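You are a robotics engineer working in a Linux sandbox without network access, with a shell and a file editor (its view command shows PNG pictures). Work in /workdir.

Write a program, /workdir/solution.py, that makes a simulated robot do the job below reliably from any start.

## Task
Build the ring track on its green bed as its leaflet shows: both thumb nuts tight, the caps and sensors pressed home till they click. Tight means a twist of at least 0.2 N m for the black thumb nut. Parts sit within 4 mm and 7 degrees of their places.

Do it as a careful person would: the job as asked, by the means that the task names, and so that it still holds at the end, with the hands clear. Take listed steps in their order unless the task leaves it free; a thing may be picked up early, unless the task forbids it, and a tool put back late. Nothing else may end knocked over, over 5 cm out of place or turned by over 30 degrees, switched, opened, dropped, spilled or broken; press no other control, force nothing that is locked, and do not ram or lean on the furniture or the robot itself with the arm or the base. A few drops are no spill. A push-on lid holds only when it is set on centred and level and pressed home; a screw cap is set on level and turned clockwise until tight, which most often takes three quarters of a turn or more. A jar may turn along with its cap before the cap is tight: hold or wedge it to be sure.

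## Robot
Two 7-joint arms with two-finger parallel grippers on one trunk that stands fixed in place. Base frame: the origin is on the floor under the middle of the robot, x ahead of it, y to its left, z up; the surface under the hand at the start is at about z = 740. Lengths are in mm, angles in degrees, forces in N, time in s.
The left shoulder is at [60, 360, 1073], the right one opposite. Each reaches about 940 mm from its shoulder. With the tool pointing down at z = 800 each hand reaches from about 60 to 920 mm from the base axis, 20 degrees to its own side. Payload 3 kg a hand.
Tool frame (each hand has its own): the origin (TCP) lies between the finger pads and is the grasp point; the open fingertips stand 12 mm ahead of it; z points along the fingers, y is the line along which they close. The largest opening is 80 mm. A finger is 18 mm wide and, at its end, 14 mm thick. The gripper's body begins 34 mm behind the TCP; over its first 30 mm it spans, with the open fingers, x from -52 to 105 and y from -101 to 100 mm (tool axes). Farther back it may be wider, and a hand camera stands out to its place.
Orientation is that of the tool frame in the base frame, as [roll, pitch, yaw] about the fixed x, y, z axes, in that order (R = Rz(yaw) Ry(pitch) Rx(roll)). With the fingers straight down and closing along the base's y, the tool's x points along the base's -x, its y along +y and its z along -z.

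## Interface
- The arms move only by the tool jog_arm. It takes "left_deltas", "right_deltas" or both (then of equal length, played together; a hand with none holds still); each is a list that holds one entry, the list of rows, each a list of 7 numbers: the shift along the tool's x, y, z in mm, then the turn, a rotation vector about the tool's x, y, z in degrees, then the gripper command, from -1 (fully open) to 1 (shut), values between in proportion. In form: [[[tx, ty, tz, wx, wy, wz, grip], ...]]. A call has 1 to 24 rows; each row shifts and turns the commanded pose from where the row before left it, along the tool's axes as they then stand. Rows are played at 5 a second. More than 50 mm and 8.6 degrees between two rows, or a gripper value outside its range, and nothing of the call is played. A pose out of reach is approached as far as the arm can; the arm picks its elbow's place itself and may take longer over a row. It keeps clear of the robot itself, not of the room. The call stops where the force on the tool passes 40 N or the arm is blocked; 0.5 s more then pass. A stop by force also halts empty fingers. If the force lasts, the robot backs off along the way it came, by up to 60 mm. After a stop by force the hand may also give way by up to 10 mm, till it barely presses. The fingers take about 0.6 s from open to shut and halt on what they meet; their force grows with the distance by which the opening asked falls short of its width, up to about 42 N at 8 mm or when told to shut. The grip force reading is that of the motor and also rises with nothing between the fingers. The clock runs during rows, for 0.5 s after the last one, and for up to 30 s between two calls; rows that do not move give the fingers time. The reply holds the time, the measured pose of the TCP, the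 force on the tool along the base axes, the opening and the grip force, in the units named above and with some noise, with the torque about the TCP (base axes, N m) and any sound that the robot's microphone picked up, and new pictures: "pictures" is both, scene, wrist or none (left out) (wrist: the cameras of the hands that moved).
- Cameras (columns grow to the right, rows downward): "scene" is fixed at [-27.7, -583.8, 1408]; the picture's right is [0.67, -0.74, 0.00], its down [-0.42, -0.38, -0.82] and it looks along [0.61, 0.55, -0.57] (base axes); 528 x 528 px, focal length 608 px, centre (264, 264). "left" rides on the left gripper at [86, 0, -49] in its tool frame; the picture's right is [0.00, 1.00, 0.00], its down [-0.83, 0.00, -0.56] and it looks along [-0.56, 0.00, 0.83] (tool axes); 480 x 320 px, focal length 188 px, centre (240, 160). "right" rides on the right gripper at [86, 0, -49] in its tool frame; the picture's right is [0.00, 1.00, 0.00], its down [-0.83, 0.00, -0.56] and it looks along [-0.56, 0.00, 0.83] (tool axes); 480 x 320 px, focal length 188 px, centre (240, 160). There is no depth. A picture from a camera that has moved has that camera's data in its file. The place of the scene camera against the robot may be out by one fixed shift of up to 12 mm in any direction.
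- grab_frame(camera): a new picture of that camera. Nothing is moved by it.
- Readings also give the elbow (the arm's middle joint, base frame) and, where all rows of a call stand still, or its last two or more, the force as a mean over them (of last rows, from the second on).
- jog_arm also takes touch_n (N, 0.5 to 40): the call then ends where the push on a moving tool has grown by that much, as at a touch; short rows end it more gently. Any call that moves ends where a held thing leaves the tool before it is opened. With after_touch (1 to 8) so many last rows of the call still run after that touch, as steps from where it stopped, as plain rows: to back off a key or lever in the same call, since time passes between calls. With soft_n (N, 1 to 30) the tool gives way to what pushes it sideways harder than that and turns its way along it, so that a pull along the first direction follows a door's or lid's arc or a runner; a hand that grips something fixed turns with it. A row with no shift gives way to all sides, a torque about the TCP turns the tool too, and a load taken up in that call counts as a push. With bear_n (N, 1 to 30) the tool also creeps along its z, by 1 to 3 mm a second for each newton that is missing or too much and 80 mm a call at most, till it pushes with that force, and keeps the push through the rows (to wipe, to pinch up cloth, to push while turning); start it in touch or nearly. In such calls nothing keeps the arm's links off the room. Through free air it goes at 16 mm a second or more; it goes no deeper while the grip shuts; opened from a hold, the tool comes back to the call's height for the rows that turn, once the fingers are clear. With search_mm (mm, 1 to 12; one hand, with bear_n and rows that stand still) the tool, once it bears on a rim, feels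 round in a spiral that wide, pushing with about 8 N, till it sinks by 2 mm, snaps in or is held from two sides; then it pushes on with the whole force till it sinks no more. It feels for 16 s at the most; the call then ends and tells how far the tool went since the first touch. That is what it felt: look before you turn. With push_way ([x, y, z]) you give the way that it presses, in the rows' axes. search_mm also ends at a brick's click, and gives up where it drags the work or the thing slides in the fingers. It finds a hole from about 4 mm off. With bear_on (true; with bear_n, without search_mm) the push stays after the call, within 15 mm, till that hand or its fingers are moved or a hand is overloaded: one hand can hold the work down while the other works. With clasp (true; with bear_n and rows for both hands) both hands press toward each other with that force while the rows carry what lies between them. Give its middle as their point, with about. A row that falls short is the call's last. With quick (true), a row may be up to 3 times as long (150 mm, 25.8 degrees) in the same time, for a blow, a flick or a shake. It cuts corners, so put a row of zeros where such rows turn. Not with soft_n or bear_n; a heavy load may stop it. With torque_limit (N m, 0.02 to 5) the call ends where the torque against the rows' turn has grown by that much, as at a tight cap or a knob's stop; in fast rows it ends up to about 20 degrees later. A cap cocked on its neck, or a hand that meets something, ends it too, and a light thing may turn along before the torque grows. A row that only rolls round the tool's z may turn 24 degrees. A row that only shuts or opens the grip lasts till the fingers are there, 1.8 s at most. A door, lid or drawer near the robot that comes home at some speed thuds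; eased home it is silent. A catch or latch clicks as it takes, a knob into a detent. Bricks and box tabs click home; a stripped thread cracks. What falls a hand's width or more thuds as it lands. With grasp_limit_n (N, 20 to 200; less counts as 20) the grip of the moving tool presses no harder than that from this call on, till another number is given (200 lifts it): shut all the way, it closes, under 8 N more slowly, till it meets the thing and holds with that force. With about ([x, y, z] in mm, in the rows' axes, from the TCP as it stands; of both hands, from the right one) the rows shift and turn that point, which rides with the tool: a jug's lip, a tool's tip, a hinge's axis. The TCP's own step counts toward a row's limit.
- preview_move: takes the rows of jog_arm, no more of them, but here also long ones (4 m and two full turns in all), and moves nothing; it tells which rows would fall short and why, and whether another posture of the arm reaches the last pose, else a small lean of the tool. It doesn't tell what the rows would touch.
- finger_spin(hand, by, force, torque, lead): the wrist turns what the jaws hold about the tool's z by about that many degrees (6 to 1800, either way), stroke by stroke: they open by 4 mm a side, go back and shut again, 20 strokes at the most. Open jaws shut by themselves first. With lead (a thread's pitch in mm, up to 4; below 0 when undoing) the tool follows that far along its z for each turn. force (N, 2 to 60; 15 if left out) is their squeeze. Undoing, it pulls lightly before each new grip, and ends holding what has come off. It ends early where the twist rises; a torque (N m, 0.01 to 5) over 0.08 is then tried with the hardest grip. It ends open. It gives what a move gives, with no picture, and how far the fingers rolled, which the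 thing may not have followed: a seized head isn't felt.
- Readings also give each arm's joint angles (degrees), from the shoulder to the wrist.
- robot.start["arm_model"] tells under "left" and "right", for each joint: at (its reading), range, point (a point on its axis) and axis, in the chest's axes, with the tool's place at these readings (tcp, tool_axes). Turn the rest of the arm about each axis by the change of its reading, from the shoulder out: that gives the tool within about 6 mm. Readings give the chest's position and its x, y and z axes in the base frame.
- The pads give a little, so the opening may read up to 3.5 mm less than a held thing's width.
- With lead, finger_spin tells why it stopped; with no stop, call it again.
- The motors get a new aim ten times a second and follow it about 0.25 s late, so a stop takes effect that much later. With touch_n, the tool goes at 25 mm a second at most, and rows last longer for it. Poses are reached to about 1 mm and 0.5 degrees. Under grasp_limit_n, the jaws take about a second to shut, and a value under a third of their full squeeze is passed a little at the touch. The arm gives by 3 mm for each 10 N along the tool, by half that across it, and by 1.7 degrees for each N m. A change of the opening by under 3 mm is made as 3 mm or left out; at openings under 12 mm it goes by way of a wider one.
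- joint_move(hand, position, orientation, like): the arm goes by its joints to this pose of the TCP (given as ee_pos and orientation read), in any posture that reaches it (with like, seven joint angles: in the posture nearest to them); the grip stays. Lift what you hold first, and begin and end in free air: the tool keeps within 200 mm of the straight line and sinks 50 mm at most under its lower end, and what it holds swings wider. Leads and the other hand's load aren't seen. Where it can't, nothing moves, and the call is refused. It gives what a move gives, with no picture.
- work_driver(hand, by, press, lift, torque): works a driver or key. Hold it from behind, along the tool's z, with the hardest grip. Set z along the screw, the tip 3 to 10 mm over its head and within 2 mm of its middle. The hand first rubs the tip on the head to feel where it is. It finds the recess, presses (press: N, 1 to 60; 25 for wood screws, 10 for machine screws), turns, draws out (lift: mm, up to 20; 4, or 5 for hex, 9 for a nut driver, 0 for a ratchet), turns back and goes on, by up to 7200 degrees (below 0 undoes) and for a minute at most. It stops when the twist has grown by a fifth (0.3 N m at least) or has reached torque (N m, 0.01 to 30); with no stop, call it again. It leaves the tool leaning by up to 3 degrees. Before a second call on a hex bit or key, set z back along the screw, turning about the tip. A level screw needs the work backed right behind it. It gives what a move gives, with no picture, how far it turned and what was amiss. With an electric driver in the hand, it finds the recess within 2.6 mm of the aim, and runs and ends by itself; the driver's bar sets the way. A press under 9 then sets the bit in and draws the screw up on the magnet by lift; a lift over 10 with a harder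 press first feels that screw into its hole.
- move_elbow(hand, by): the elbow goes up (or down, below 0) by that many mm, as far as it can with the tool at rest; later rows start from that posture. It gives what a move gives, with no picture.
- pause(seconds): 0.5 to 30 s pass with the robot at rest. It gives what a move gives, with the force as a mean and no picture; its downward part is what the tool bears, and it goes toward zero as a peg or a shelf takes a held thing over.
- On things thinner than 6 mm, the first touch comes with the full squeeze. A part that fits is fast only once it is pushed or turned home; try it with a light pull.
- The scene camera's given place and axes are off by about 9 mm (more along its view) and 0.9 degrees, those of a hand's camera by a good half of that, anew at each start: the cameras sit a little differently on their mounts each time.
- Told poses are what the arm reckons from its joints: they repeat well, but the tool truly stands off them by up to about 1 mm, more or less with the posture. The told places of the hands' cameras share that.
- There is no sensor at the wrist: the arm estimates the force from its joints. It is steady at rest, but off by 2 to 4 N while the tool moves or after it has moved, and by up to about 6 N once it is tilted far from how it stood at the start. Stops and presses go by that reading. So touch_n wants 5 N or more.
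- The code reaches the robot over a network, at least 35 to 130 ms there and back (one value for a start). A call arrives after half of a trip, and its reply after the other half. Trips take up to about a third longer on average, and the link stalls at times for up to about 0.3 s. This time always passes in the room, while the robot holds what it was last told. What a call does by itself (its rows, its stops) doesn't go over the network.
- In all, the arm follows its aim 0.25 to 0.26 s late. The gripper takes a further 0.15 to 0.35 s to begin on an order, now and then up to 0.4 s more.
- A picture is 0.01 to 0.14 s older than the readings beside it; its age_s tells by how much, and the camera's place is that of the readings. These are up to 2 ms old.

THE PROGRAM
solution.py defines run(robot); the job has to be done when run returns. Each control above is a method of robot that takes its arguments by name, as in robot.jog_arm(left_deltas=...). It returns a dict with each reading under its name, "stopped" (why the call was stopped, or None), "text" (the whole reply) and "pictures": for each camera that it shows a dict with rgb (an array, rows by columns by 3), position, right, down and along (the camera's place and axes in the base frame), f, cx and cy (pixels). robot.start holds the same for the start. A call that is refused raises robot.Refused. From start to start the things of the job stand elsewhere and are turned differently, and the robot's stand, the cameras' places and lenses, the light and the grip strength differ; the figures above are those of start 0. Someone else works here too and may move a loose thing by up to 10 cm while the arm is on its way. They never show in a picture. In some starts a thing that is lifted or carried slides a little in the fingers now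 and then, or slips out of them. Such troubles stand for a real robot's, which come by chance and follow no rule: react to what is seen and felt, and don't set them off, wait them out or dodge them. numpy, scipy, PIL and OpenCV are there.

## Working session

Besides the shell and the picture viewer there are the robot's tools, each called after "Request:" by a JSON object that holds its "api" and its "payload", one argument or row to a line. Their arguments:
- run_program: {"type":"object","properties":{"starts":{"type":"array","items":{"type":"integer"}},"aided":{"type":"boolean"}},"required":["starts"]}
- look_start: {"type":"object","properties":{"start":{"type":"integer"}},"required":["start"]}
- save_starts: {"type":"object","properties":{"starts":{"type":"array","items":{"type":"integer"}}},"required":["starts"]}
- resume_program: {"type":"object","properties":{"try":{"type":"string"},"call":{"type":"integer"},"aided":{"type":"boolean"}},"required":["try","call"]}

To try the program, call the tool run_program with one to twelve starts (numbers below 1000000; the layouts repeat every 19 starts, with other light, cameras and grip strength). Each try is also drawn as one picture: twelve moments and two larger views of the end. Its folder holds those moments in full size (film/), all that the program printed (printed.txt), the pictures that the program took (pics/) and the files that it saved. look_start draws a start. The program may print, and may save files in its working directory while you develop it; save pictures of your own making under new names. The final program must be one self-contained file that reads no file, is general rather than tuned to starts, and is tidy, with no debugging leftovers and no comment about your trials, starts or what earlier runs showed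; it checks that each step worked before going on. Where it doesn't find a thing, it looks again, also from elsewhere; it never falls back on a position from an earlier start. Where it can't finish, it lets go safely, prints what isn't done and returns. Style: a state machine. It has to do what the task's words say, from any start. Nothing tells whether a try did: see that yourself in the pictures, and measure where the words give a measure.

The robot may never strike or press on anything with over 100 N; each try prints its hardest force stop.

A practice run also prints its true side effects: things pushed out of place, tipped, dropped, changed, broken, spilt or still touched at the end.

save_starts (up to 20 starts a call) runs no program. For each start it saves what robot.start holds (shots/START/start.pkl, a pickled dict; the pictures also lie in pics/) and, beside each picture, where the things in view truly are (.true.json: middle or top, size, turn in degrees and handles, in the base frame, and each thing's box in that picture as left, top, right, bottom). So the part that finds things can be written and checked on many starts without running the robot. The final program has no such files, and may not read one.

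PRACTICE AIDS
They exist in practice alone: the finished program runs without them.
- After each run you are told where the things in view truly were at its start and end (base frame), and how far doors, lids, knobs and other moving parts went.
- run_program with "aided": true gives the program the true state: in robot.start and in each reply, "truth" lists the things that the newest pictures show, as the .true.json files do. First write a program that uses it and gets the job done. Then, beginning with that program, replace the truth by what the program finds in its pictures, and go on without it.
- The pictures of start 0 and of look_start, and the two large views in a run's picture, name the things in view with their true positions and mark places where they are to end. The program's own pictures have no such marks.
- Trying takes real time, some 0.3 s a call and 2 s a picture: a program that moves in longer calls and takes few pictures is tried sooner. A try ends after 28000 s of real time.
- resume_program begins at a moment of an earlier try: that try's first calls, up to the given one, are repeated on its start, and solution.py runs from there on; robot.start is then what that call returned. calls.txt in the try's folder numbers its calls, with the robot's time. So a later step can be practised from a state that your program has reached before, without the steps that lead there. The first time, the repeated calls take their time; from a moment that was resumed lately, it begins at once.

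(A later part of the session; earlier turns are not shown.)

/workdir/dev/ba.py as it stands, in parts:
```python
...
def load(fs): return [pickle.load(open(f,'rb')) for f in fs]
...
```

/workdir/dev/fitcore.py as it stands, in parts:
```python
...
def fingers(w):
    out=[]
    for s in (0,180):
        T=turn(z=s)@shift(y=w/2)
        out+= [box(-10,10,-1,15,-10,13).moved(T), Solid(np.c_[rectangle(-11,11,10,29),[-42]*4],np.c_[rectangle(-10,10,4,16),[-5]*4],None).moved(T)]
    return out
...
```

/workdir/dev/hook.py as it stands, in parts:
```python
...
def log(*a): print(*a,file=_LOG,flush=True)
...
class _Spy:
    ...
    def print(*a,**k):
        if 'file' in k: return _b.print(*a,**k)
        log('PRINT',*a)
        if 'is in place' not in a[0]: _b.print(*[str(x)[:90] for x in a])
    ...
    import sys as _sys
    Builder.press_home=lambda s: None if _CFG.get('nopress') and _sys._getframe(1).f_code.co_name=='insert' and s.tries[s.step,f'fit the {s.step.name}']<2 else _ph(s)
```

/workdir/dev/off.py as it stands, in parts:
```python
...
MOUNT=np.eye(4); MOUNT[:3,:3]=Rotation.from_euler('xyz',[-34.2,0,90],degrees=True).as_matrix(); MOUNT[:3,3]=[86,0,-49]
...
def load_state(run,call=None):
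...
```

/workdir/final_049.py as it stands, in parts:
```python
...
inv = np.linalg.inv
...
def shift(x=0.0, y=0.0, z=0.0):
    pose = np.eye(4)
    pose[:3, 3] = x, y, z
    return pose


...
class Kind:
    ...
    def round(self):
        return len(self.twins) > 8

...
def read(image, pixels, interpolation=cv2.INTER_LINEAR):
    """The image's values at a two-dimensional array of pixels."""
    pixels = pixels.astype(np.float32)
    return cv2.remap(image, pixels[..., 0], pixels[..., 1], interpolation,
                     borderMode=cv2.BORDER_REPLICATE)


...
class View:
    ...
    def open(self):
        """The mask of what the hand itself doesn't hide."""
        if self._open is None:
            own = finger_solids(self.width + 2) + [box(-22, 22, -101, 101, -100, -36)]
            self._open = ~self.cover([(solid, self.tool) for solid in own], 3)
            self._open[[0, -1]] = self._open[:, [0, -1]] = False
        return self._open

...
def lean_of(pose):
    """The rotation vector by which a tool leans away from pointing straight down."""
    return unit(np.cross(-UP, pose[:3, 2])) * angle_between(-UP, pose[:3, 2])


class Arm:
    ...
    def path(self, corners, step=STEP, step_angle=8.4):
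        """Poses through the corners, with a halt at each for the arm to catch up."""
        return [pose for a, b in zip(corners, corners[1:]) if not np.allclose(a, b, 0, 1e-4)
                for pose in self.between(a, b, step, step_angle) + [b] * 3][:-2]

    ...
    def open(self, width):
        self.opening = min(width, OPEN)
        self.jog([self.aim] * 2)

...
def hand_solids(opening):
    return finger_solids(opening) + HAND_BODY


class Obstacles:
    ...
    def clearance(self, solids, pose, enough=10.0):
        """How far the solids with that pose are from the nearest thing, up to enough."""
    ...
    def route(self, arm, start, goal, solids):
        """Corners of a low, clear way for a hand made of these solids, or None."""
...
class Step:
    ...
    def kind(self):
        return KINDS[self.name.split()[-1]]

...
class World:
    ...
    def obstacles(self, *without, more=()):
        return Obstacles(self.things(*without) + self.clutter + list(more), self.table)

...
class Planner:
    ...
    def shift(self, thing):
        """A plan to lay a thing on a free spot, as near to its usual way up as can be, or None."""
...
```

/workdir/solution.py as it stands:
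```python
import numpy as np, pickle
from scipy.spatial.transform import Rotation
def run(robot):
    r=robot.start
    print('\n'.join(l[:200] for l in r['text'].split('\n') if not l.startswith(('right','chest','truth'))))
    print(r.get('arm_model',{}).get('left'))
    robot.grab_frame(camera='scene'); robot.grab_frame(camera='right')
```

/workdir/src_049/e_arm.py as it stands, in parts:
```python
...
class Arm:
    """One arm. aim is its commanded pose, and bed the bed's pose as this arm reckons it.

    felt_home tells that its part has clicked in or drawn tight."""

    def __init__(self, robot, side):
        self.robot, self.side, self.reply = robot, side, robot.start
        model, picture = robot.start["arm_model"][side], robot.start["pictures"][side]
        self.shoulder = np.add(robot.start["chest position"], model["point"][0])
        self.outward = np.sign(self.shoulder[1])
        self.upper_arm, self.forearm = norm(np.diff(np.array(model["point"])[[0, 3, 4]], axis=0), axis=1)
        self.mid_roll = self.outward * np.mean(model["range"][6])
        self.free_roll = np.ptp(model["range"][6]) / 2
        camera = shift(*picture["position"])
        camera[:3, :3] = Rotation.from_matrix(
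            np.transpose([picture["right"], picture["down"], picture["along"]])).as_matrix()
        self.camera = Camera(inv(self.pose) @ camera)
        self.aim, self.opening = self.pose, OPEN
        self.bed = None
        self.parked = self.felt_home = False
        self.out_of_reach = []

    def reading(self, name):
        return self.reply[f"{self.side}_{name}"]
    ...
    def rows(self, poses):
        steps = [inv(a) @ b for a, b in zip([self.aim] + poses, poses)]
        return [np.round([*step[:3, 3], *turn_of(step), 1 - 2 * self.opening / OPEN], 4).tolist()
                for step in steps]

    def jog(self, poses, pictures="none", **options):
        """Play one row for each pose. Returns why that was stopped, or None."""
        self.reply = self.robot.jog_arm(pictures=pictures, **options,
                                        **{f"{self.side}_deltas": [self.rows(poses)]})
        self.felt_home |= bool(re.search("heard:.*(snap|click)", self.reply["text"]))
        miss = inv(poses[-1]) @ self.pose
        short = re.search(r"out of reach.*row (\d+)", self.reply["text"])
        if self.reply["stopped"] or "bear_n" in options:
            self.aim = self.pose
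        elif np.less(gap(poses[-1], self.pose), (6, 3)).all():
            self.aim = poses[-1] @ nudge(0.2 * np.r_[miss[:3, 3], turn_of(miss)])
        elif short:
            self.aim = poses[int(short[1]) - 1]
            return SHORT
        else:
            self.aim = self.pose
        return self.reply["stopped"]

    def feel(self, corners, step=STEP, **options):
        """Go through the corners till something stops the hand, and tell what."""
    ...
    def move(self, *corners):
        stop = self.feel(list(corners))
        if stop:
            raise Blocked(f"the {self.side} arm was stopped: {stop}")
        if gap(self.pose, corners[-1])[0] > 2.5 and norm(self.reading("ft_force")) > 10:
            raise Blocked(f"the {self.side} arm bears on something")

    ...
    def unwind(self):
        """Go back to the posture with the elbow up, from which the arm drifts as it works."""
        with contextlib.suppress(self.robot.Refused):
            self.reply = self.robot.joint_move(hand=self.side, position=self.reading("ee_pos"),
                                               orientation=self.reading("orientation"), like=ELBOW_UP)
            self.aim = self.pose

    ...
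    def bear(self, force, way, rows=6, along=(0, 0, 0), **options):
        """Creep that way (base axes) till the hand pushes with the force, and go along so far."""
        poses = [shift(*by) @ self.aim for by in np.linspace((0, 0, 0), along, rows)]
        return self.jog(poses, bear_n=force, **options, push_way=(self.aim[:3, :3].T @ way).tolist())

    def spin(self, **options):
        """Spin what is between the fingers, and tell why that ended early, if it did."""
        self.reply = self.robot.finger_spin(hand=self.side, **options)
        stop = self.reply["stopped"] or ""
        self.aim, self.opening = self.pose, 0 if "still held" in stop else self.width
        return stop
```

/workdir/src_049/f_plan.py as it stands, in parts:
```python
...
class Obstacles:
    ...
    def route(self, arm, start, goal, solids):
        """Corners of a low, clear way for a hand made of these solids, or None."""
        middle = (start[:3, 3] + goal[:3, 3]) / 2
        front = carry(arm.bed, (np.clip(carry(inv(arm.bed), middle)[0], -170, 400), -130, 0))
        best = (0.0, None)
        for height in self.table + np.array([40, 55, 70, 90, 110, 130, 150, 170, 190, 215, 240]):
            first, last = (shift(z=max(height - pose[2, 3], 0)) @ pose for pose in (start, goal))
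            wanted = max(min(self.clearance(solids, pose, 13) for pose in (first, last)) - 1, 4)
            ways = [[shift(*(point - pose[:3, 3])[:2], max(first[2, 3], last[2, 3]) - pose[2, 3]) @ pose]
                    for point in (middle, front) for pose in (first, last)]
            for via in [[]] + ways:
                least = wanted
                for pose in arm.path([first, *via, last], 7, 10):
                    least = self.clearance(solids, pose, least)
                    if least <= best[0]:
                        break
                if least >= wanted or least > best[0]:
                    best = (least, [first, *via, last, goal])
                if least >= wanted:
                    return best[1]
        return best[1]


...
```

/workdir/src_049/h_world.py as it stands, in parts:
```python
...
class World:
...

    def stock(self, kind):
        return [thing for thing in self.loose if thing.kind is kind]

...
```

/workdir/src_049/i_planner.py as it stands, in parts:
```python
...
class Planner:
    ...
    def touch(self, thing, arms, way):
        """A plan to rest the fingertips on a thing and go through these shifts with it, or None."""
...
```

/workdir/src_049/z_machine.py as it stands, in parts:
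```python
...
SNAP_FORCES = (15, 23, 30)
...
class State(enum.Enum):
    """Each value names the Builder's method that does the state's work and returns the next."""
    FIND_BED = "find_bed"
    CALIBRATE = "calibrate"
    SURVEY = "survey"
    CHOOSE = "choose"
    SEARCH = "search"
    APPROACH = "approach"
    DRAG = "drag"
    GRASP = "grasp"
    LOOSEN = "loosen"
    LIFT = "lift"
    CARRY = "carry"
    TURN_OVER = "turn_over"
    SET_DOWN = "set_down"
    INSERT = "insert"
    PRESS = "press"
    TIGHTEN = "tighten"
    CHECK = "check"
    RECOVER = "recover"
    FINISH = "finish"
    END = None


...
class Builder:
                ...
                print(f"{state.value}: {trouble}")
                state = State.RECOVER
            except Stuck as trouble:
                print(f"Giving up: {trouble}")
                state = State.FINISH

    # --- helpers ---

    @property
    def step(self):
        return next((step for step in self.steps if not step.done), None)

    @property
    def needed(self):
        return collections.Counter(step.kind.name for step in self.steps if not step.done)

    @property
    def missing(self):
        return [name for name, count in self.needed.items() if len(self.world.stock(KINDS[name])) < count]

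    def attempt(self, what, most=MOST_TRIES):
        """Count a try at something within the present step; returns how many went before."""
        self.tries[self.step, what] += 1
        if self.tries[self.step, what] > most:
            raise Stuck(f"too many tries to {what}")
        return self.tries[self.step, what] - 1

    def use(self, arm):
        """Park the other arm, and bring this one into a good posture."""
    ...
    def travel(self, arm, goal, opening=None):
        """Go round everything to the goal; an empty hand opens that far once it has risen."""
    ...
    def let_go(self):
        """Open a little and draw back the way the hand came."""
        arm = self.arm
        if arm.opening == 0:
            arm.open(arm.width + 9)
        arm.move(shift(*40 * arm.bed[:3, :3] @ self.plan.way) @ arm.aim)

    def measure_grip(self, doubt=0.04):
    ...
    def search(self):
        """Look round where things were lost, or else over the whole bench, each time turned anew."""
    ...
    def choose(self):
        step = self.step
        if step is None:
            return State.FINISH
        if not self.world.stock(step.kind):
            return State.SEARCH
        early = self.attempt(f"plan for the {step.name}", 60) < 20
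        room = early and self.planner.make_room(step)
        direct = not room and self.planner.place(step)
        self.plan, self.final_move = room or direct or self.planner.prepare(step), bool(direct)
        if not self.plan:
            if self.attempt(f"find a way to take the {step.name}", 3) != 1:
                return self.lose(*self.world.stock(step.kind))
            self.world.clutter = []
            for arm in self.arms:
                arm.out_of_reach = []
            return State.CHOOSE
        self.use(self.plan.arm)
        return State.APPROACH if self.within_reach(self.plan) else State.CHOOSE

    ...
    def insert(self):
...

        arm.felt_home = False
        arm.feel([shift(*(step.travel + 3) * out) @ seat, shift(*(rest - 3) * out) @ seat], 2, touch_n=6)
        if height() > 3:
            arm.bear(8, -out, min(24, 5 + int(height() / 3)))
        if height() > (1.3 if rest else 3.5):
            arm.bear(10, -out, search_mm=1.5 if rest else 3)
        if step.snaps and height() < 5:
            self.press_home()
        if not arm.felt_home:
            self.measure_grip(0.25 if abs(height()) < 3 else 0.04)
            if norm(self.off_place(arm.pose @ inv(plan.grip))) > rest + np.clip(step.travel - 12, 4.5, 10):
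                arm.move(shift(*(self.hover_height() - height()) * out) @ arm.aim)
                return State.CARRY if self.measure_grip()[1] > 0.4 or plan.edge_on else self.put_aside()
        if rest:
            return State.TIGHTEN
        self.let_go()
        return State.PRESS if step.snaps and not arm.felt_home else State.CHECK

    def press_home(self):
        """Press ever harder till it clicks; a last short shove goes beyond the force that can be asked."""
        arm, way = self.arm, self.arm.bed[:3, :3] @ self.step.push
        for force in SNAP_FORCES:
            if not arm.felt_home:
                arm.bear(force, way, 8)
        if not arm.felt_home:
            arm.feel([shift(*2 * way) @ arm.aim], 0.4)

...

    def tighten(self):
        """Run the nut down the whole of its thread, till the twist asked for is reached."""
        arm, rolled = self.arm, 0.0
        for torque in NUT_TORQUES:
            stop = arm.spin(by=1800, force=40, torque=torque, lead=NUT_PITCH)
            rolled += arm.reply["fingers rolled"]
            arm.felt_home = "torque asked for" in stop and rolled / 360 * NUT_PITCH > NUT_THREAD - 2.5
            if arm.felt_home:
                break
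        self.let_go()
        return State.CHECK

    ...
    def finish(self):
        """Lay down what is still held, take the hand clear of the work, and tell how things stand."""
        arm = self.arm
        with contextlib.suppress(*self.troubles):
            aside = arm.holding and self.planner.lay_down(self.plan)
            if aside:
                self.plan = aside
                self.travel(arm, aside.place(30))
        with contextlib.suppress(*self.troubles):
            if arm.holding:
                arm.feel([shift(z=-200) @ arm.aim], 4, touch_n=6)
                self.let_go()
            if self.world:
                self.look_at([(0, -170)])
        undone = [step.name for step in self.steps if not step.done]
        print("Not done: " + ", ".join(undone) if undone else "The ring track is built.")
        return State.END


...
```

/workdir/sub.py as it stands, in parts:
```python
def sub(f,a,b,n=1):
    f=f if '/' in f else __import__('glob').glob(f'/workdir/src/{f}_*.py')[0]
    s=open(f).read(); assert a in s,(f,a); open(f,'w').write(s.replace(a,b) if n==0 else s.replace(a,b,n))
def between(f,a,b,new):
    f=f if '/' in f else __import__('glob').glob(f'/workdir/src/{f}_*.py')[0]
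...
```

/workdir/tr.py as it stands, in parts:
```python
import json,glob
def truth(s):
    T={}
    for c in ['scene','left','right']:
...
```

```bash
cd /workdir && cp final_049.py solution.py; cat > /tmp/c.py <<'EOF'
exec(open('/workdir/dev/off.py').read())
w,arms,steps,pl=load_state('048_start191')   # same layout as 210
print(w.bed[:3,3],[t.kind.name for t in w.fast])
w.fast=w.fast[:-1]; arm=arms[0]
def tool(n):
    j=json.load(open(f'runs/049_start210/pics/{n}_left.json')); T=np.eye(4); T[:3,:3]=Rotation.from_matrix(np.transpose([j['right'],j['down'],j['along']])).as_matrix(); T[:3,3]=j['position']; return T@inv(MOUNT)
a,hit,b=tool(543),tool(547),tool(549)
hit=shift(480.8,199.7,842.1); hit[:3,:3]=Rotation.from_euler('xyz',[179.9,-8.4,90.1],True).as_matrix()
O=w.obstacles(); S=hand_solids(15)
c=O.route(arm,a,b,S)
for p in c: print(p[:3,3],lean_of(p))
for i,p in enumerate(arm.path([a]+c)): print(i+1,p[:3,3],lean_of(p),round(O.clearance(S,p,30),1))
print('hit',lean_of(hit),O.clearance(S,hit,30))
EOF
python /tmp/c.py
```

```text
[543.42  90.09 739.98] ['bed', 'surrounds', 'leaflet', 'rack', 'coil', 'spring', 'spring', 'weight', 'weight', 'cap', 'cap', 'carrier', 'chute', 'rail', 'nut', 'nut', 'stop', 'sensor', 'sensor']
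[438.81 346.82 794.98] [-30.18   0.07   0.  ]
[535.82   2.02 905.85] [59.01  0.41 -0.  ]
[535.82   2.02 905.85] [59.01  0.41 -0.  ]
1 [438.81 346.82 794.98] [-30.18   0.07   0.  ] 11.3
2 [438.81 346.82 794.98] [-30.18   0.07   0.  ] 11.3
3 [438.81 346.82 794.98] [-30.18   0.07   0.  ] 11.3
4 [438.81 346.82 794.98] [-30.18   0.07   0.  ] 11.3
5 [445.73 322.2  802.9 ] [-23.81   0.09   0.  ] 30
6 [452.66 297.57 810.82] [-17.44   0.12   0.  ] 30
7 [459.59 272.94 818.74] [-11.07   0.14   0.  ] 30
8 [466.52 248.31 826.66] [-4.7   0.16  0.  ] 30
9 [473.45 223.68 834.57] [ 1.67  0.19 -0.  ] 15.9
10 [480.38 199.05 842.49] [ 8.04  0.21 -0.  ] -4.7
11 [487.31 174.42 850.41] [14.41  0.24 -0.  ] -3.0
12 [494.24 149.79 858.33] [20.78  0.26 -0.  ] 4.0
13 [501.17 125.16 866.25] [27.15  0.29 -0.  ] -1.2
14 [508.1  100.54 874.17] [33.52  0.31 -0.  ] -2.7
15 [515.03  75.91 882.09] [39.89  0.34 -0.  ] 3.8
16 [521.96  51.28 890.01] [46.27  0.36 -0.  ] -1.6
17 [528.89  26.65 897.93] [52.64  0.39 -0.  ] 4.0
18 [535.82   2.02 905.85] [59.01  0.41 -0.  ] 22.2
19 [535.82   2.02 905.85] [59.01  0.41 -0.  ] 22.2
hit [ 8.4  -0.09  0.  ] -4.306509381232246
```

```bash
cd /workdir && cat >> /tmp/c.py <<'EOF'
print('---')
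print([round(O.clearance(S,p,10.3),1) for p in arm.path([a,b],7,10)])
for h in (780,850,890,930,980):
    f,l=(shift(z=max(h-p[2,3],0))@p for p in(a,b)); print(h,[O.clearance(S,p,13) for p in(f,l)],[round(float(O.clearance(S,p,10.3)),1) for p in arm.path([f,l],7,10)])
EOF
python /tmp/c.py | sed -n '/---/,$p' | sed 's/np.float64//g'
```

```text
---
[10.3, 10.3, 10.3, 10.3, 10.3, 10.3, 10.3, 10.3, 10.3, (-1.0), (-6.6), (-1.1), (0.5), (3.1), (0.5), (-1.5), (-4.5), (0.2), (4.7), (1.2), (-2.7), (2.0), 10.3, 10.3, 10.3]
780 [13, 13] [10.3, 10.3, 10.3, 10.3, 10.3, 10.3, 10.3, 10.3, 10.3, -1.0, -6.6, -1.1, 0.5, 3.1, 0.5, -1.5, -4.5, 0.2, 4.7, 1.2, -2.7, 2.0, 10.3, 10.3, 10.3]
850 [(11.774706568971709), 13] [10.3, 10.3, 10.3, 10.3, 10.3, 10.3, 10.3, 10.3, 10.3, 10.3, 7.0, 6.6, 10.3, 10.3, 10.3, 4.1, 4.9, 9.1, 10.3, 10.3]
890 [13, 13] [10.3, 10.3, 10.3, 10.3, 10.3, 10.3, 10.3, 10.3, 10.3, 10.3, 10.3, 10.3, 10.3, 10.3, 8.8, 7.8, 10.3, 10.3, 10.3]
930 [13, 13] [10.3, 10.3, 10.3, 10.3, 10.3, 10.3, 10.3, 10.3, 10.3, 10.3, 10.3, 10.3, 10.3, 10.3, 10.3, 10.3, 10.3, 10.3, 10.3]
980 [13, 13] [10.3, 10.3, 10.3, 10.3, 10.3, 10.3, 10.3, 10.3, 10.3, 10.3, 10.3, 10.3, 10.3, 10.3, 10.3, 10.3, 10.3, 10.3, 10.3]
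```

```bash
cd /workdir && cat >> /tmp/c.py <<'EOF'
print('+++',a[:3,3])
for h in (w.table+55,):
    f,l=(shift(z=max(h-p[2,3],0))@p for p in(a,b)); print(h,[O.clearance(S,p,13) for p in(f,l)],[round(float(O.clearance(S,p,30)),1) for p in arm.path([f,l],7,10)])
    print([round(float(O.clearance(S,p,30)),1) for p in arm.path([f,l],1,10)])
print(len(c)); print(O.route(arm,a,b,S))
EOF
python /tmp/c.py | sed -n '/+++/,$p' | sed 's/np.float64//g' | head -30; sed -n '/def route/,/return best\[1\]$/p' src/f_plan.py | cat -A | grep -c . 
```

```text
+++ [438.81 346.82 791.08]
794.9792517240244 [(11.28878594223903), 13] [30.0, 29.6, 30.0, 30.0, 30.0, 30.0, 30.0, 20.3, 12.7, -0.3, -4.9, -3.0, 2.2, 4.2, 0.5, -1.5, -3.4, 0.9, 5.3, 1.3, -2.3, 2.2, 10.6, 22.2, 22.2]
[13.0, 16.7, 20.4, 22.2, 22.1, 30.0, 30.0, 30.0, 30.0, 30.0, 30.0, 30.0, 29.6, 29.8, 29.5, 30.0, 30.0, 30.0, 30.0, 30.0, 30.0, 30.0, 30.0, 30.0, 30.0, 30.0, 30.0, 30.0, 30.0, 30.0, 30.0, 30.0, 30.0, 30.0, 30.0, 30.0, 30.0, 30.0, 30.0, 30.0, 30.0, 30.0, 30.0, 30.0, 30.0, 30.0, 30.0, 30.0, 30.0, 29.7, 27.6, 25.0, 23.0, 21.1, 18.7, 16.9, 15.7, 15.8, 16.3, 15.4, 13.0, 10.6, 9.3, 8.7, 6.4, 4.1, 1.8, -0.5, -2.8, -5.0, -6.5, -6.9, -5.7, -5.1, -4.6, -4.4, -3.9, -2.9, -1.9, -0.9, -3.6, -2.4, -1.2, 0.0, 1.3, 2.7, 1.9, 1.9, 2.3, 2.6, 3.0, 3.8, 3.9, 3.9, 4.3, 3.7, 3.4, 2.8, 2.2, 1.7, 1.1, 0.5, -0.1, -0.7, -1.1, -0.4, -0.5, -1.1, -1.7, -2.3, -2.9, -3.5, -4.0, -4.4, -3.7, -3.0, -2.4, -1.7, -1.0, -0.3, 0.3, 1.0, 1.7, 2.0, 3.0, 2.9, 4.2, 3.9, 5.2, 4.9, 4.5, 4.5, 3.2, 3.2, 2.2, 1.2, 0.6, -0.3, -0.6, -1.6, -2.2, -2.7, -2.0, -1.3, -0.6, 0.1, 0.8, 1.2, 1.8, 2.3, 3.7, 4.4, 6.3, 8.2, 9.7, 10.4, 11.8, 13.9, 15.8, 16.6, 18.1, 20.2, 22.2, 22.2]
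3
[array([[  0.  ,   1.  ,  -0.  , 438.81],
       [  0.86,  -0.  ,  -0.5 , 346.82],
       [ -0.5 ,   0.  ,  -0.86, 794.98],
       [  0.  ,   0.  ,   0.  ,   1.  ]]), array([[ -0.  ,   1.  ,  -0.01, 535.82],
       [  0.51,   0.01,   0.86,   2.02],
       [  0.86,  -0.  ,  -0.51, 905.85],
       [  0.  ,   0.  ,   0.  ,   1.  ]]), array([[ -0.  ,   1.  ,  -0.01, 535.82],
       [  0.51,   0.01,   0.86,   2.02],
       [  0.86,  -0.  ,  -0.51, 905.85],
       [  0.  ,   0.  ,   0.  ,   1.  ]])]
20
```

```bash
cd /workdir && PYTHONPATH=. python - <<'EOF'
from sub import *
sub('f','''                if least >= wanted or least > best[0]:
                    best = (least, [first, *via, last, goal])
                if least >= wanted:
                    return best[1]''','''                if least > best[0]:
                    best = (least, [first, *via, last, goal])
                if best[0] >= wanted:
                    return best[1]''')
# sounds
sub('e','''    felt_home tells that its part has clicked in or drawn tight."""''','''    felt_home tells that its part has clicked in or drawn tight; clicks counts the clicks heard
    while it moved, less the pops."""''')
sub('e','''        self.out_of_reach = []

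    def reading''','''        self.clicks = 0
        self.out_of_reach = []

    def note(self, reply):
        self.reply = reply
        for sound in re.findall("snap|click|pop", " ".join(re.findall("heard:.*", reply["text"]))):
            self.felt_home = sound != "pop"
            self.clicks += 1 if self.felt_home else -1

    def reading''')
sub('e','''        self.reply = self.robot.jog_arm(pictures=pictures, **options,
                                        **{f"{self.side}_deltas": [self.rows(poses)]})
        self.felt_home |= bool(re.search("heard:.*(snap|click)", self.reply["text"]))
''','''        options[f"{self.side}_deltas"] = [self.rows(poses)]
        self.note(self.robot.jog_arm(pictures=pictures, **options))
''')
sub('e','''            self.reply = self.robot.joint_move(hand=self.side, position=self.reading("ee_pos"),
                                               orientation=self.reading("orientation"), like=ELBOW_UP)''','''            self.note(self.robot.joint_move(hand=self.side, position=self.reading("ee_pos"),
                                            orientation=self.reading("orientation"), like=ELBOW_UP))''')
sub('e','self.reply = self.robot.finger_spin(hand=self.side, **options)','self.note(self.robot.finger_spin(hand=self.side, **options))')
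sub('z','''    PRESS = "press"
''','''    PRESS = "press"
    PRESS_AGAIN = "press_again"
''')
sub('z','''    def attempt(self, what''','''    @property
    def popped(self):
        """Whether a part of an earlier step has come unlatched."""
        return sum(arm.clicks for arm in self.arms) < sum(step.done and step.snaps for step in self.steps)

    def attempt(self, what''')
sub('z','''        step = self.step
        if step is None:
            return State.FINISH
''','''        step = self.step
        if self.popped:
            return State.PRESS_AGAIN
        if step is None:
            return State.FINISH
''')
sub('z','''            self.press_home()
        if not arm.felt_home:
            self.measure_grip''','''            self.press_home(step)
        if not arm.felt_home:
            self.measure_grip''')
between('z','    def press_home(self):','    def tighten(self):','''    def press_home(self, step):
        """Press ever harder till it clicks; a last short shove goes beyond the force that can be asked.

        Then ease off, so that the arm doesn't spring back with the part still in its fingers."""
        arm, way = self.arm, self.arm.bed[:3, :3] @ step.push
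        for force in SNAP_FORCES:
            if not arm.felt_home:
                arm.bear(force, way, 8)
        if not arm.felt_home:
            arm.feel([shift(*2 * way) @ arm.aim], 0.4)
        arm.bear(5, way, 8)

    def press_on(self, step, thing, arms):
        """Press on top of a step's part with the shut fingertips."""
        thing.pose = self.world.bed @ step.place
        plan = self.planner.touch(thing, arms, [UPRIGHT])
        if plan:
            arm = self.use(plan.arm)
            self.travel(arm, shift(z=30) @ plan.pick)
            arm.open(0)
            if arm.feel([shift(z=12) @ plan.pick, shift(z=-4) @ plan.pick], 2, touch_n=6):
                self.press_home(step)
            arm.move(shift(z=50) @ plan.pick)

    def press(self):
        """A part may slide in the grip before it clicks, or pop out as it is let go."""
        self.press_on(self.step, self.plan.thing, [self.arm])
        return State.CHECK

    def press_again(self):
        """Press on the parts that had clicked in, the latest first, till the popped one clicks again."""
        self.attempt("press a popped part home", 2)
        for step in reversed(self.steps):
            if step.done and step.snaps and self.popped:
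                for arm in self.arms:
                    arm.felt_home = False
                self.press_on(step, self.world.fitted(step), self.arms)
        return State.CHOOSE

''')
sub('h','''    def stock(self, kind):''','''    def fitted(self, step):
        return min(self.fast, key=lambda thing: gap(thing.pose, self.bed @ step.place))

    def stock(self, kind):''')
sub('z','''        if arm.opening == 0:
            arm.open(0)
            if not arm.holding:
                self.plan.thing.pose''','''        if arm.opening == 0 and self.plan.thing in self.world.loose:
            arm.open(0)
            if not arm.holding:
                self.plan.thing.pose''')
sub('z','''        undone = [step.name for step in self.steps if not step.done]
''','''        undone = [step.name for step in self.steps if not step.done]
        undone += ["a cap or sensor that has popped out"] * self.popped
''')
EOF
cat sub.py; sed -n '/def press_home/,/def loosen/p' src/z_machine.py
```

```text
def sub(f,a,b,n=1):
    f=f if '/' in f else __import__('glob').glob(f'/workdir/src/{f}_*.py')[0]
    s=open(f).read(); assert a in s,(f,a); open(f,'w').write(s.replace(a,b) if n==0 else s.replace(a,b,n))
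def between(f,a,b,new):
    f=f if '/' in f else __import__('glob').glob(f'/workdir/src/{f}_*.py')[0]
    s=open(f).read(); i=s.index(a); j=s.index(b,i+1) if b else len(s); open(f,'w').write(s[:i]+new+s[j:])
    def press_home(self, step):
        """Press ever harder till it clicks; a last short shove goes beyond the force that can be asked.

        Then ease off, so that the arm doesn't spring back with the part still in its fingers."""
        arm, way = self.arm, self.arm.bed[:3, :3] @ step.push
        for force in SNAP_FORCES:
            if not arm.felt_home:
                arm.bear(force, way, 8)
        if not arm.felt_home:
            arm.feel([shift(*2 * way) @ arm.aim], 0.4)
        arm.bear(5, way, 8)

    def press_on(self, step, thing, arms):
        """Press on top of a step's part with the shut fingertips."""
        thing.pose = self.world.bed @ step.place
        plan = self.planner.touch(thing, arms, [UPRIGHT])
        if plan:
            arm = self.use(plan.arm)
            self.travel(arm, shift(z=30) @ plan.pick)
            arm.open(0)
            if arm.feel([shift(z=12) @ plan.pick, shift(z=-4) @ plan.pick], 2, touch_n=6):
                self.press_home(step)
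            arm.move(shift(z=50) @ plan.pick)

    def press(self):
        """A part may slide in the grip before it clicks, or pop out as it is let go."""
        self.press_on(self.step, self.plan.thing, [self.arm])
        return State.CHECK

    def press_again(self):
        """Press on the parts that had clicked in, the latest first, till the popped one clicks again."""
        self.attempt("press a popped part home", 2)
        for step in reversed(self.steps):
            if step.done and step.snaps and self.popped:
                for arm in self.arms:
                    arm.felt_home = False
                self.press_on(step, self.world.fitted(step), self.arms)
        return State.CHOOSE

    def tighten(self):
        """Run the nut down the whole of its thread, till the twist asked for is reached."""
        arm, rolled = self.arm, 0.0
        for torque in NUT_TORQUES:
            stop = arm.spin(by=1800, force=40, torque=torque, lead=NUT_PITCH)
            rolled += arm.reply["fingers rolled"]
            arm.felt_home = "torque asked for" in stop and rolled / 360 * NUT_PITCH > NUT_THREAD - 2.5
            if arm.felt_home:
                break
        self.let_go()
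        return State.CHECK

    def loosen(self):
```

```bash
cd /workdir && cat > solution.py <<'EOF'
import numpy as np,re
from scipy.spatial.transform import Rotation
def run(robot):
    r=robot.start; side='right'
    R=Rotation.from_euler('xyz',r[side+'_orientation'],True).as_matrix()
    way=np.array([0,.42,-1]); way=(R.T@way/np.linalg.norm(way)).tolist()
    J=lambda g,n,**k: robot.jog_arm(**{side+'_deltas':[[[0,0,0,0,0,0,g]]*n]},pictures='none',**k)
    S=lambda r:f"{r['t']-1190:.1f}s z{r[side+'_ee_pos'][2]} F{r[side+'_ft_force'][2]} {' '.join(re.findall('heard:.*',r['text'])).upper()}"
    for ease in (1,0):
        for i in range(14):
            f=(15,23,30)[i%3]; o=[S(J(1,8,bear_n=f,push_way=way))]
            if ease: o.append(S(J(1,8,bear_n=5,push_way=way)))
            o.append(S(J(.41,2))); o.append(S(J(1,2))); print(ease,f,' | '.join(o))
    J(.41,2)
EOF
```

```text
(no output)
```

Request:
{"api": "resume_program", "payload": {
  "try": "049_start211",
  "call": 478,
  "aided": false
}}

```text
start 211: the program ran to its end; ended at 1381 s after 99 calls; force stops 0; side effects: rt nut0 is still touched; picture: runs/053_start211/film.png
truly, at the start (base frame, mm): leaf spring middle [424.0, -36.0, 780.0], turned -90.0 degrees; leaf spring middle [472.0, -40.0, 780.0], turned -90.0 degrees; magnet coil middle [591.0, 55.0, 760.0], turned 154.0 degrees; balance weight middle [468.0, -103.0, 749.0], turned -162.0 degrees; balance weight middle [351.0, -117.0, 749.0], turned -76.0 degrees; track carrier middle [588.0, 296.0, 768.0], turned -61.0 degrees; ring chute middle [370.0, 118.0, 750.0], turned -123.0 degrees; cover rail middle [414.0, 350.0, 744.0], turned -157.0 degrees; end stop middle [573.0, -127.0, 747.0], turned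 -47.0 degrees; weight cap middle [552.0, -210.0, 746.0], turned -27.0 degrees; weight cap middle [417.0, -118.0, 746.0], turned 87.0 degrees; black thumb nut middle [701.0, -196.0, 749.0], turned 11.0 degrees; black thumb nut middle [429.0, -182.0, 749.0], turned -172.0 degrees; ring sensor middle [301.0, -168.0, 748.0], turned 49.0 degrees; ring sensor middle [375.0, -216.0, 748.0], turned 27.0 degrees; ring track leaflet middle [756.0, 140.0, 873.0], turned -90.0 degrees
truly, at the end (base frame, mm): leaf spring middle [495.0, 88.0, 798.0], turned -90.0 degrees; leaf spring middle [494.0, 194.0, 798.0], turned -90.0 degrees; magnet coil middle [494.0, 140.0, 780.0], turned -90.0 degrees; balance weight middle [494.0, 46.0, 769.0], turned -119.0 degrees; balance weight middle [494.0, 234.0, 769.0], turned 27.0 degrees; track carrier middle [495.0, 134.0, 844.0], turned -89.0 degrees; ring chute middle [496.0, 133.0, 855.0], turned -89.0 degrees; cover rail middle [495.0, 142.0, 859.0], turned -89.0 degrees; end stop middle [498.0, 35.0, 861.0], turned -89.0 degrees; weight cap middle [494.0, 46.0, 786.0], turned 33.0 degrees; weight cap middle [494.0, 234.0, 786.0], turned 72.0 degrees; black thumb nut middle [506.0, 98.0, 872.0], turned 39.0 degrees; black thumb nut middle [505.0, 170.0, 872.0], turned -149.0 degrees; ring sensor middle [489.0, 63.0, 872.0], turned -140.0 degrees; ring sensor middle [486.0, 220.0, 872.0], turned 61.0 degrees; ring track leaflet middle [756.0, 140.0, 873.0], turned -90.0 degrees
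1 15 9.7s z877.0 F13.8  | 11.9s z876.9 F4.9  | 13.5s z877.1 F-1.7  | 14.9s z877.1 F-2.1 
1 23 17.1s z877.2 F22.0  | 19.3s z877.0 F4.7  | 21.1s z877.0 F-1.0  | 22.5s z877.0 F-0.9 
1 30 24.7s z877.3 F28.3  | 26.9s z877.0 F4.4  | 28.7s z877.0 F-1.0  | 30.1s z877.0 F-0.7 
1 15 32.3s z877.4 F14.1  | 34.4s z876.7 F4.6  | 36.1s z876.8 F-1.2  | 37.5s z876.9 F-0.9 
1 23 39.6s z877.3 F24.6  | 41.8s z877.1 F4.9  | 43.4s z877.1 F-0.7  | 44.8s z877.1 F-0.6 
1 30 47.0s z877.2 F27.7  | 49.2s z877.1 F4.3  | 51.0s z877.1 F-1.2  | 52.6s z877.1 F-1.0 
1 15 54.8s z877.3 F16.6  | 57.0s z877.0 F5.0  | 58.8s z877.1 F-0.5  | 60.0s z877.1 F-0.5 
1 23 62.1s z877.3 F23.0  | 64.3s z877.2 F4.3  | 66.1s z877.2 F-1.0  | 67.5s z877.2 F-0.9 
1 30 69.7s z877.4 F29.3  | 71.9s z877.0 F4.7  | 73.5s z877.0 F-0.7  | 74.9s z877.1 F-0.7 
1 15 77.1s z877.1 F15.0  | 79.3s z877.1 F5.3  | 80.9s z877.2 F-0.1  | 82.3s z877.2 F0.0 
1 23 84.5s z877.4 F19.8  | 86.7s z877.3 F3.5  | 88.2s z877.4 F-2.1  | 89.6s z877.4 F-2.1 
1 30 91.8s z877.4 F28.3  | 94.0s z877.0 F4.0  | 96.1s z877.0 F-1.7  | 97.5s z877.0 F-1.8 
1 15 99.7s z877.5 F17.2  | 101.9s z877.0 F5.1  | 103.7s z877.1 F-0.4  | 105.1s z877.1 F-0.3 
1 23 107.3s z877.6 F22.5  | 109.5s z877.1 F4.9  | 111.1s z877.1 F-0.5  | 112.3s z877.2 F-0.5 
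0 15 114.5s z877.2 F14.4  | 116.3s z877.1 F-1.2  | 117.7s z877.0 F-1.1 
0 23 119.9s z877.5 F21.5  | 121.8s z877.3 F-1.7  | 123.2s z877.2 F-0.9 
0 30 125.4s z877.4 F30.3  | 128.0s z877.5 F-0.7  | 129.2s z877.4 F-0.8 
0 15 131.4s z877.8 F13.7  | 133.3s z877.8 F-0.8  | 134.7s z877.7 F-1.2 
0 23 136.9s z877.9 F22.3  | 138.7s z877.9 F-0.7  | 140.1s z877.8 F-1.0 
0 30 142.3s z878.1 F28.6  | 144.6s z878.2 F-1.0  | 146.0s z878.0 F-0.8 
0 15 148.2s z877.8 F13.4  | 150.0s z877.8 F-1.5  | 151.4s z877.9 F-2.0 
0 23 153.6s z877.9 F22.8  | 156.1s z877.9 F-2.8  | 157.5s z878.1 F-2.1 
0 30 159.7s z878.2 F27.8  | 161.9s z877.9 F-1.8  | 163.3s z877.9 F-0.9 
0 15 165.5s z877.9 F13.1  | 167.3s z878.1 F-0.8  | 168.5s z878.1 F-1.3 
0 23 170.7s z878.1 F20.0  | 172.4s z878.1 F-1.7  | 173.8s z878.2 F-1.2 
0 30 176.0s z878.0 F25.7  | 177.8s z877.8 F-3.0  | 179.2s z877.9 F-2.3 
0 15 181.4s z877.5 F10.1  | 183.6s z877.5 F-2.2  | 185.0s z877.7 F-2.8 
0 23 187.2s z877.7 F22.1  | 188.9s z877.7 F-1.7  | 190.1s z877.8 F-1.8
```

```bash
cd /workdir && python - <<'EOF'
s=open('dev/hook.py').read()
i=s.index("    Builder.press_home=lambda s:")
s=s[:i]+'''    def _ph2(s,step):
        ins=_sys._getframe(1).f_code.co_name=='insert' and s.tries[s.step,f'fit the {s.step.name}']<2
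        if _CFG.get('nopress') and ins: return
        _ph(s,step)
        if _CFG.get('pop') and ins:
            for i in range(30):
                if not s.arm.felt_home: break
                s.arm.jog([shift(z=.5)@s.arm.aim])
            log('INJECT pop',not s.arm.felt_home); s.arm.bear(3,-UP,6)
            if step.name.startswith('left'): s.arm.felt_home=True
    Builder.press_home=_ph2
'''
open('dev/hook.py','w').write(s)
EOF
cat bd; ./bd pop=1; python dev/lint.py; ./bd pop=1
```

```text
#!/bin/bash
# dev build: ./bd [resume=RUN:CALL] [until=left_nut] [drop=0.3] [kinds=nut,cap]
cd /workdir; python build.py dev/hook.py
python - "$@" <<'PY'
import sys
c={}
for a in sys.argv[1:]:
    k,v=a.split('=')
    c[k]={'resume':lambda v:'/workdir/runs/%s/state%s.pkl'%tuple(v.split(':')),'drop':float,'nopress':int,'tilt':int,'kinds':lambda v:v.split(','),'until':lambda v:v.replace('_',' ')}[k](v)
open('solution.py','a').write(f'_CFG.update({c})\n')
PY
2437 lines
lines>110: []
2437 linesTraceback (most recent call last):
  File "<stdin>", line 5, in <module>
KeyError: 'pop'
Traceback (most recent call last):
  File "<stdin>", line 5, in <module>
KeyError: 'pop'
```

Request:
{"api": "run_program", "payload": {
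  "starts": [210,211],
  "aided": true
}}

```text
start 210: the program ran to its end; ended at 1377 s after 533 calls; force stops 0; side effects: none; picture: runs/054_start210/film.png
truly, at the start (base frame, mm): leaf spring middle [474.0, -86.0, 780.0], turned -90.0 degrees; leaf spring middle [522.0, -90.0, 780.0], turned -90.0 degrees; magnet coil middle [389.0, -122.0, 760.0], turned -140.0 degrees; balance weight middle [391.0, 33.0, 749.0], turned 88.0 degrees; balance weight middle [486.0, 94.0, 749.0], turned -127.0 degrees; track carrier middle [565.0, 230.0, 768.0], turned 170.0 degrees; ring chute middle [574.0, 332.0, 750.0], turned 2.0 degrees; cover rail middle [484.0, 398.0, 744.0], turned -179.0 degrees; end stop middle [585.0, -160.0, 747.0], turned 21.0 degrees; weight cap middle [520.0, -51.0, 746.0], turned -16.0 degrees; weight cap middle [487.0, -186.0, 746.0], turned -126.0 degrees; black thumb nut middle [466.0, -19.0, 749.0], turned 86.0 degrees; black thumb nut middle [638.0, 14.0, 749.0], turned 49.0 degrees; ring sensor middle [592.0, -269.0, 748.0], turned -109.0 degrees; ring sensor middle [500.0, 195.0, 748.0], turned 176.0 degrees; roller cap middle [479.0, -317.0, 746.0], turned -90.0 degrees
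truly, at the end (base frame, mm): leaf spring middle [544.0, 37.0, 797.0], turned -90.0 degrees; leaf spring middle [544.0, 143.0, 797.0], turned -90.0 degrees; magnet coil middle [544.0, 90.0, 780.0], turned -90.0 degrees; balance weight middle [544.0, 184.0, 769.0], turned -156.0 degrees; balance weight middle [544.0, -4.0, 769.0], turned -24.0 degrees; track carrier middle [544.0, 82.0, 843.0], turned -90.0 degrees; ring chute middle [544.0, 80.0, 854.0], turned -90.0 degrees; cover rail middle [544.0, 89.0, 858.0], turned -90.0 degrees; end stop middle [544.0, -17.0, 860.0], turned 90.0 degrees; weight cap middle [544.0, -4.0, 786.0], turned -31.0 degrees; weight cap middle [544.0, 184.0, 786.0], turned -138.0 degrees; black thumb nut middle [554.0, 46.0, 871.0], turned 128.0 degrees; black thumb nut middle [554.0, 118.0, 871.0], turned -59.0 degrees; ring sensor middle [536.0, 10.0, 871.0], turned 149.0 degrees; ring sensor middle [537.0, 167.0, 871.0], turned -154.0 degrees; ring track leaflet middle [806.0, 90.0, 873.0], turned -90.0 degrees
lift: the left arm was stopped: stopped in row 4 (left hand): the held thing left the tool
The ring track is built.

start 211: the program ran to its end; ended at 1215 s after 483 calls; force stops 0; side effects: none; picture: runs/054_start211/film.png
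truly, at the start (base frame, mm): leaf spring middle [424.0, -36.0, 780.0], turned -90.0 degrees; leaf spring middle [472.0, -40.0, 780.0], turned -90.0 degrees; magnet coil middle [591.0, 55.0, 760.0], turned 154.0 degrees; balance weight middle [468.0, -103.0, 749.0], turned -162.0 degrees; balance weight middle [351.0, -117.0, 749.0], turned -76.0 degrees; track carrier middle [588.0, 296.0, 768.0], turned -61.0 degrees; ring chute middle [370.0, 118.0, 750.0], turned -123.0 degrees; cover rail middle [414.0, 350.0, 744.0], turned -157.0 degrees; end stop middle [573.0, -127.0, 747.0], turned -47.0 degrees; weight cap middle [552.0, -210.0, 746.0], turned -27.0 degrees; weight cap middle [417.0, -118.0, 746.0], turned 87.0 degrees; black thumb nut middle [701.0, -196.0, 749.0], turned 11.0 degrees; black thumb nut middle [429.0, -182.0, 749.0], turned -172.0 degrees; ring sensor middle [301.0, -168.0, 748.0], turned 49.0 degrees; ring sensor middle [375.0, -216.0, 748.0], turned 27.0 degrees; ring track leaflet middle [756.0, 140.0, 873.0], turned -90.0 degrees
truly, at the end (base frame, mm): leaf spring middle [494.0, 87.0, 797.0], turned -90.0 degrees; leaf spring middle [494.0, 193.0, 797.0], turned -90.0 degrees; magnet coil middle [494.0, 140.0, 780.0], turned 179.0 degrees; balance weight middle [494.0, 46.0, 769.0], turned -117.0 degrees; balance weight middle [494.0, 234.0, 769.0], turned 25.0 degrees; track carrier middle [495.0, 132.0, 843.0], turned -90.0 degrees; ring chute middle [495.0, 129.0, 854.0], turned -90.0 degrees; cover rail middle [495.0, 139.0, 858.0], turned -90.0 degrees; end stop middle [494.0, 32.0, 860.0], turned -90.0 degrees; weight cap middle [494.0, 46.0, 786.0], turned 33.0 degrees; weight cap middle [494.0, 234.0, 786.0], turned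 72.0 degrees; black thumb nut middle [505.0, 168.0, 871.0], turned 38.0 degrees; black thumb nut middle [505.0, 96.0, 871.0], turned -159.0 degrees; ring sensor middle [486.0, 61.0, 871.0], turned 59.0 degrees; ring sensor middle [487.0, 218.0, 871.0], turned 60.0 degrees; thrust washer middle [359.0, -414.0, 744.0], turned -90.0 degrees
The ring track is built.
```

```bash
cd /workdir && sed -i "s/'nopress':int,/'nopress':int,'pop':int,/" bd && ./bd pop=1 && tail -1 solution.py
```

```text
2437 lines
_CFG.update({'pop': 1})
```

```bash
cd /workdir && ls && head -30 solution.py && grep -n "INJECT" solution.py | head
```

```text
bd
build.py
dev
final_049.py
lg
pics
resume.txt
runs
sheet.py
shots
show.py
solution.py
src
src_016
src_023
src_041
src_045
src_048
src_049
start0
sub.py
tr.py
v
"""Builds the ring track on its green bed.

The hand cameras are calibrated on the bed, and the parts are found by laying models of them on the
pictures. A state machine (Builder, at the end) then goes through the leaflet's steps: it takes each
part, fits it by sight and feel, presses or tightens it, and checks it before it goes on.
"""

import collections
import contextlib
import copy
import enum
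import functools
import itertools
import math
import operator
import re
from dataclasses import dataclass, replace

import cv2
import numpy as np
from scipy import ndimage
from scipy.spatial.transform import Rotation

# ----------------------------------------------------------------------------------------------
# Poses (4 x 4 matrices, mm and degrees)
# ----------------------------------------------------------------------------------------------

UP = np.array([0.0, 0.0, 1.0])
inv = np.linalg.inv
norm = np.linalg.norm
2413:                log('INJECT drop',self.step.name,carry(inv(arm.bed),arm.aim[:3,3]).round()); arm.open(arm.width+8); arm.open(0); raise Blocked('injected drop')
2434:            log('INJECT pop',not s.arm.felt_home); s.arm.bear(3,-UP,6)
```

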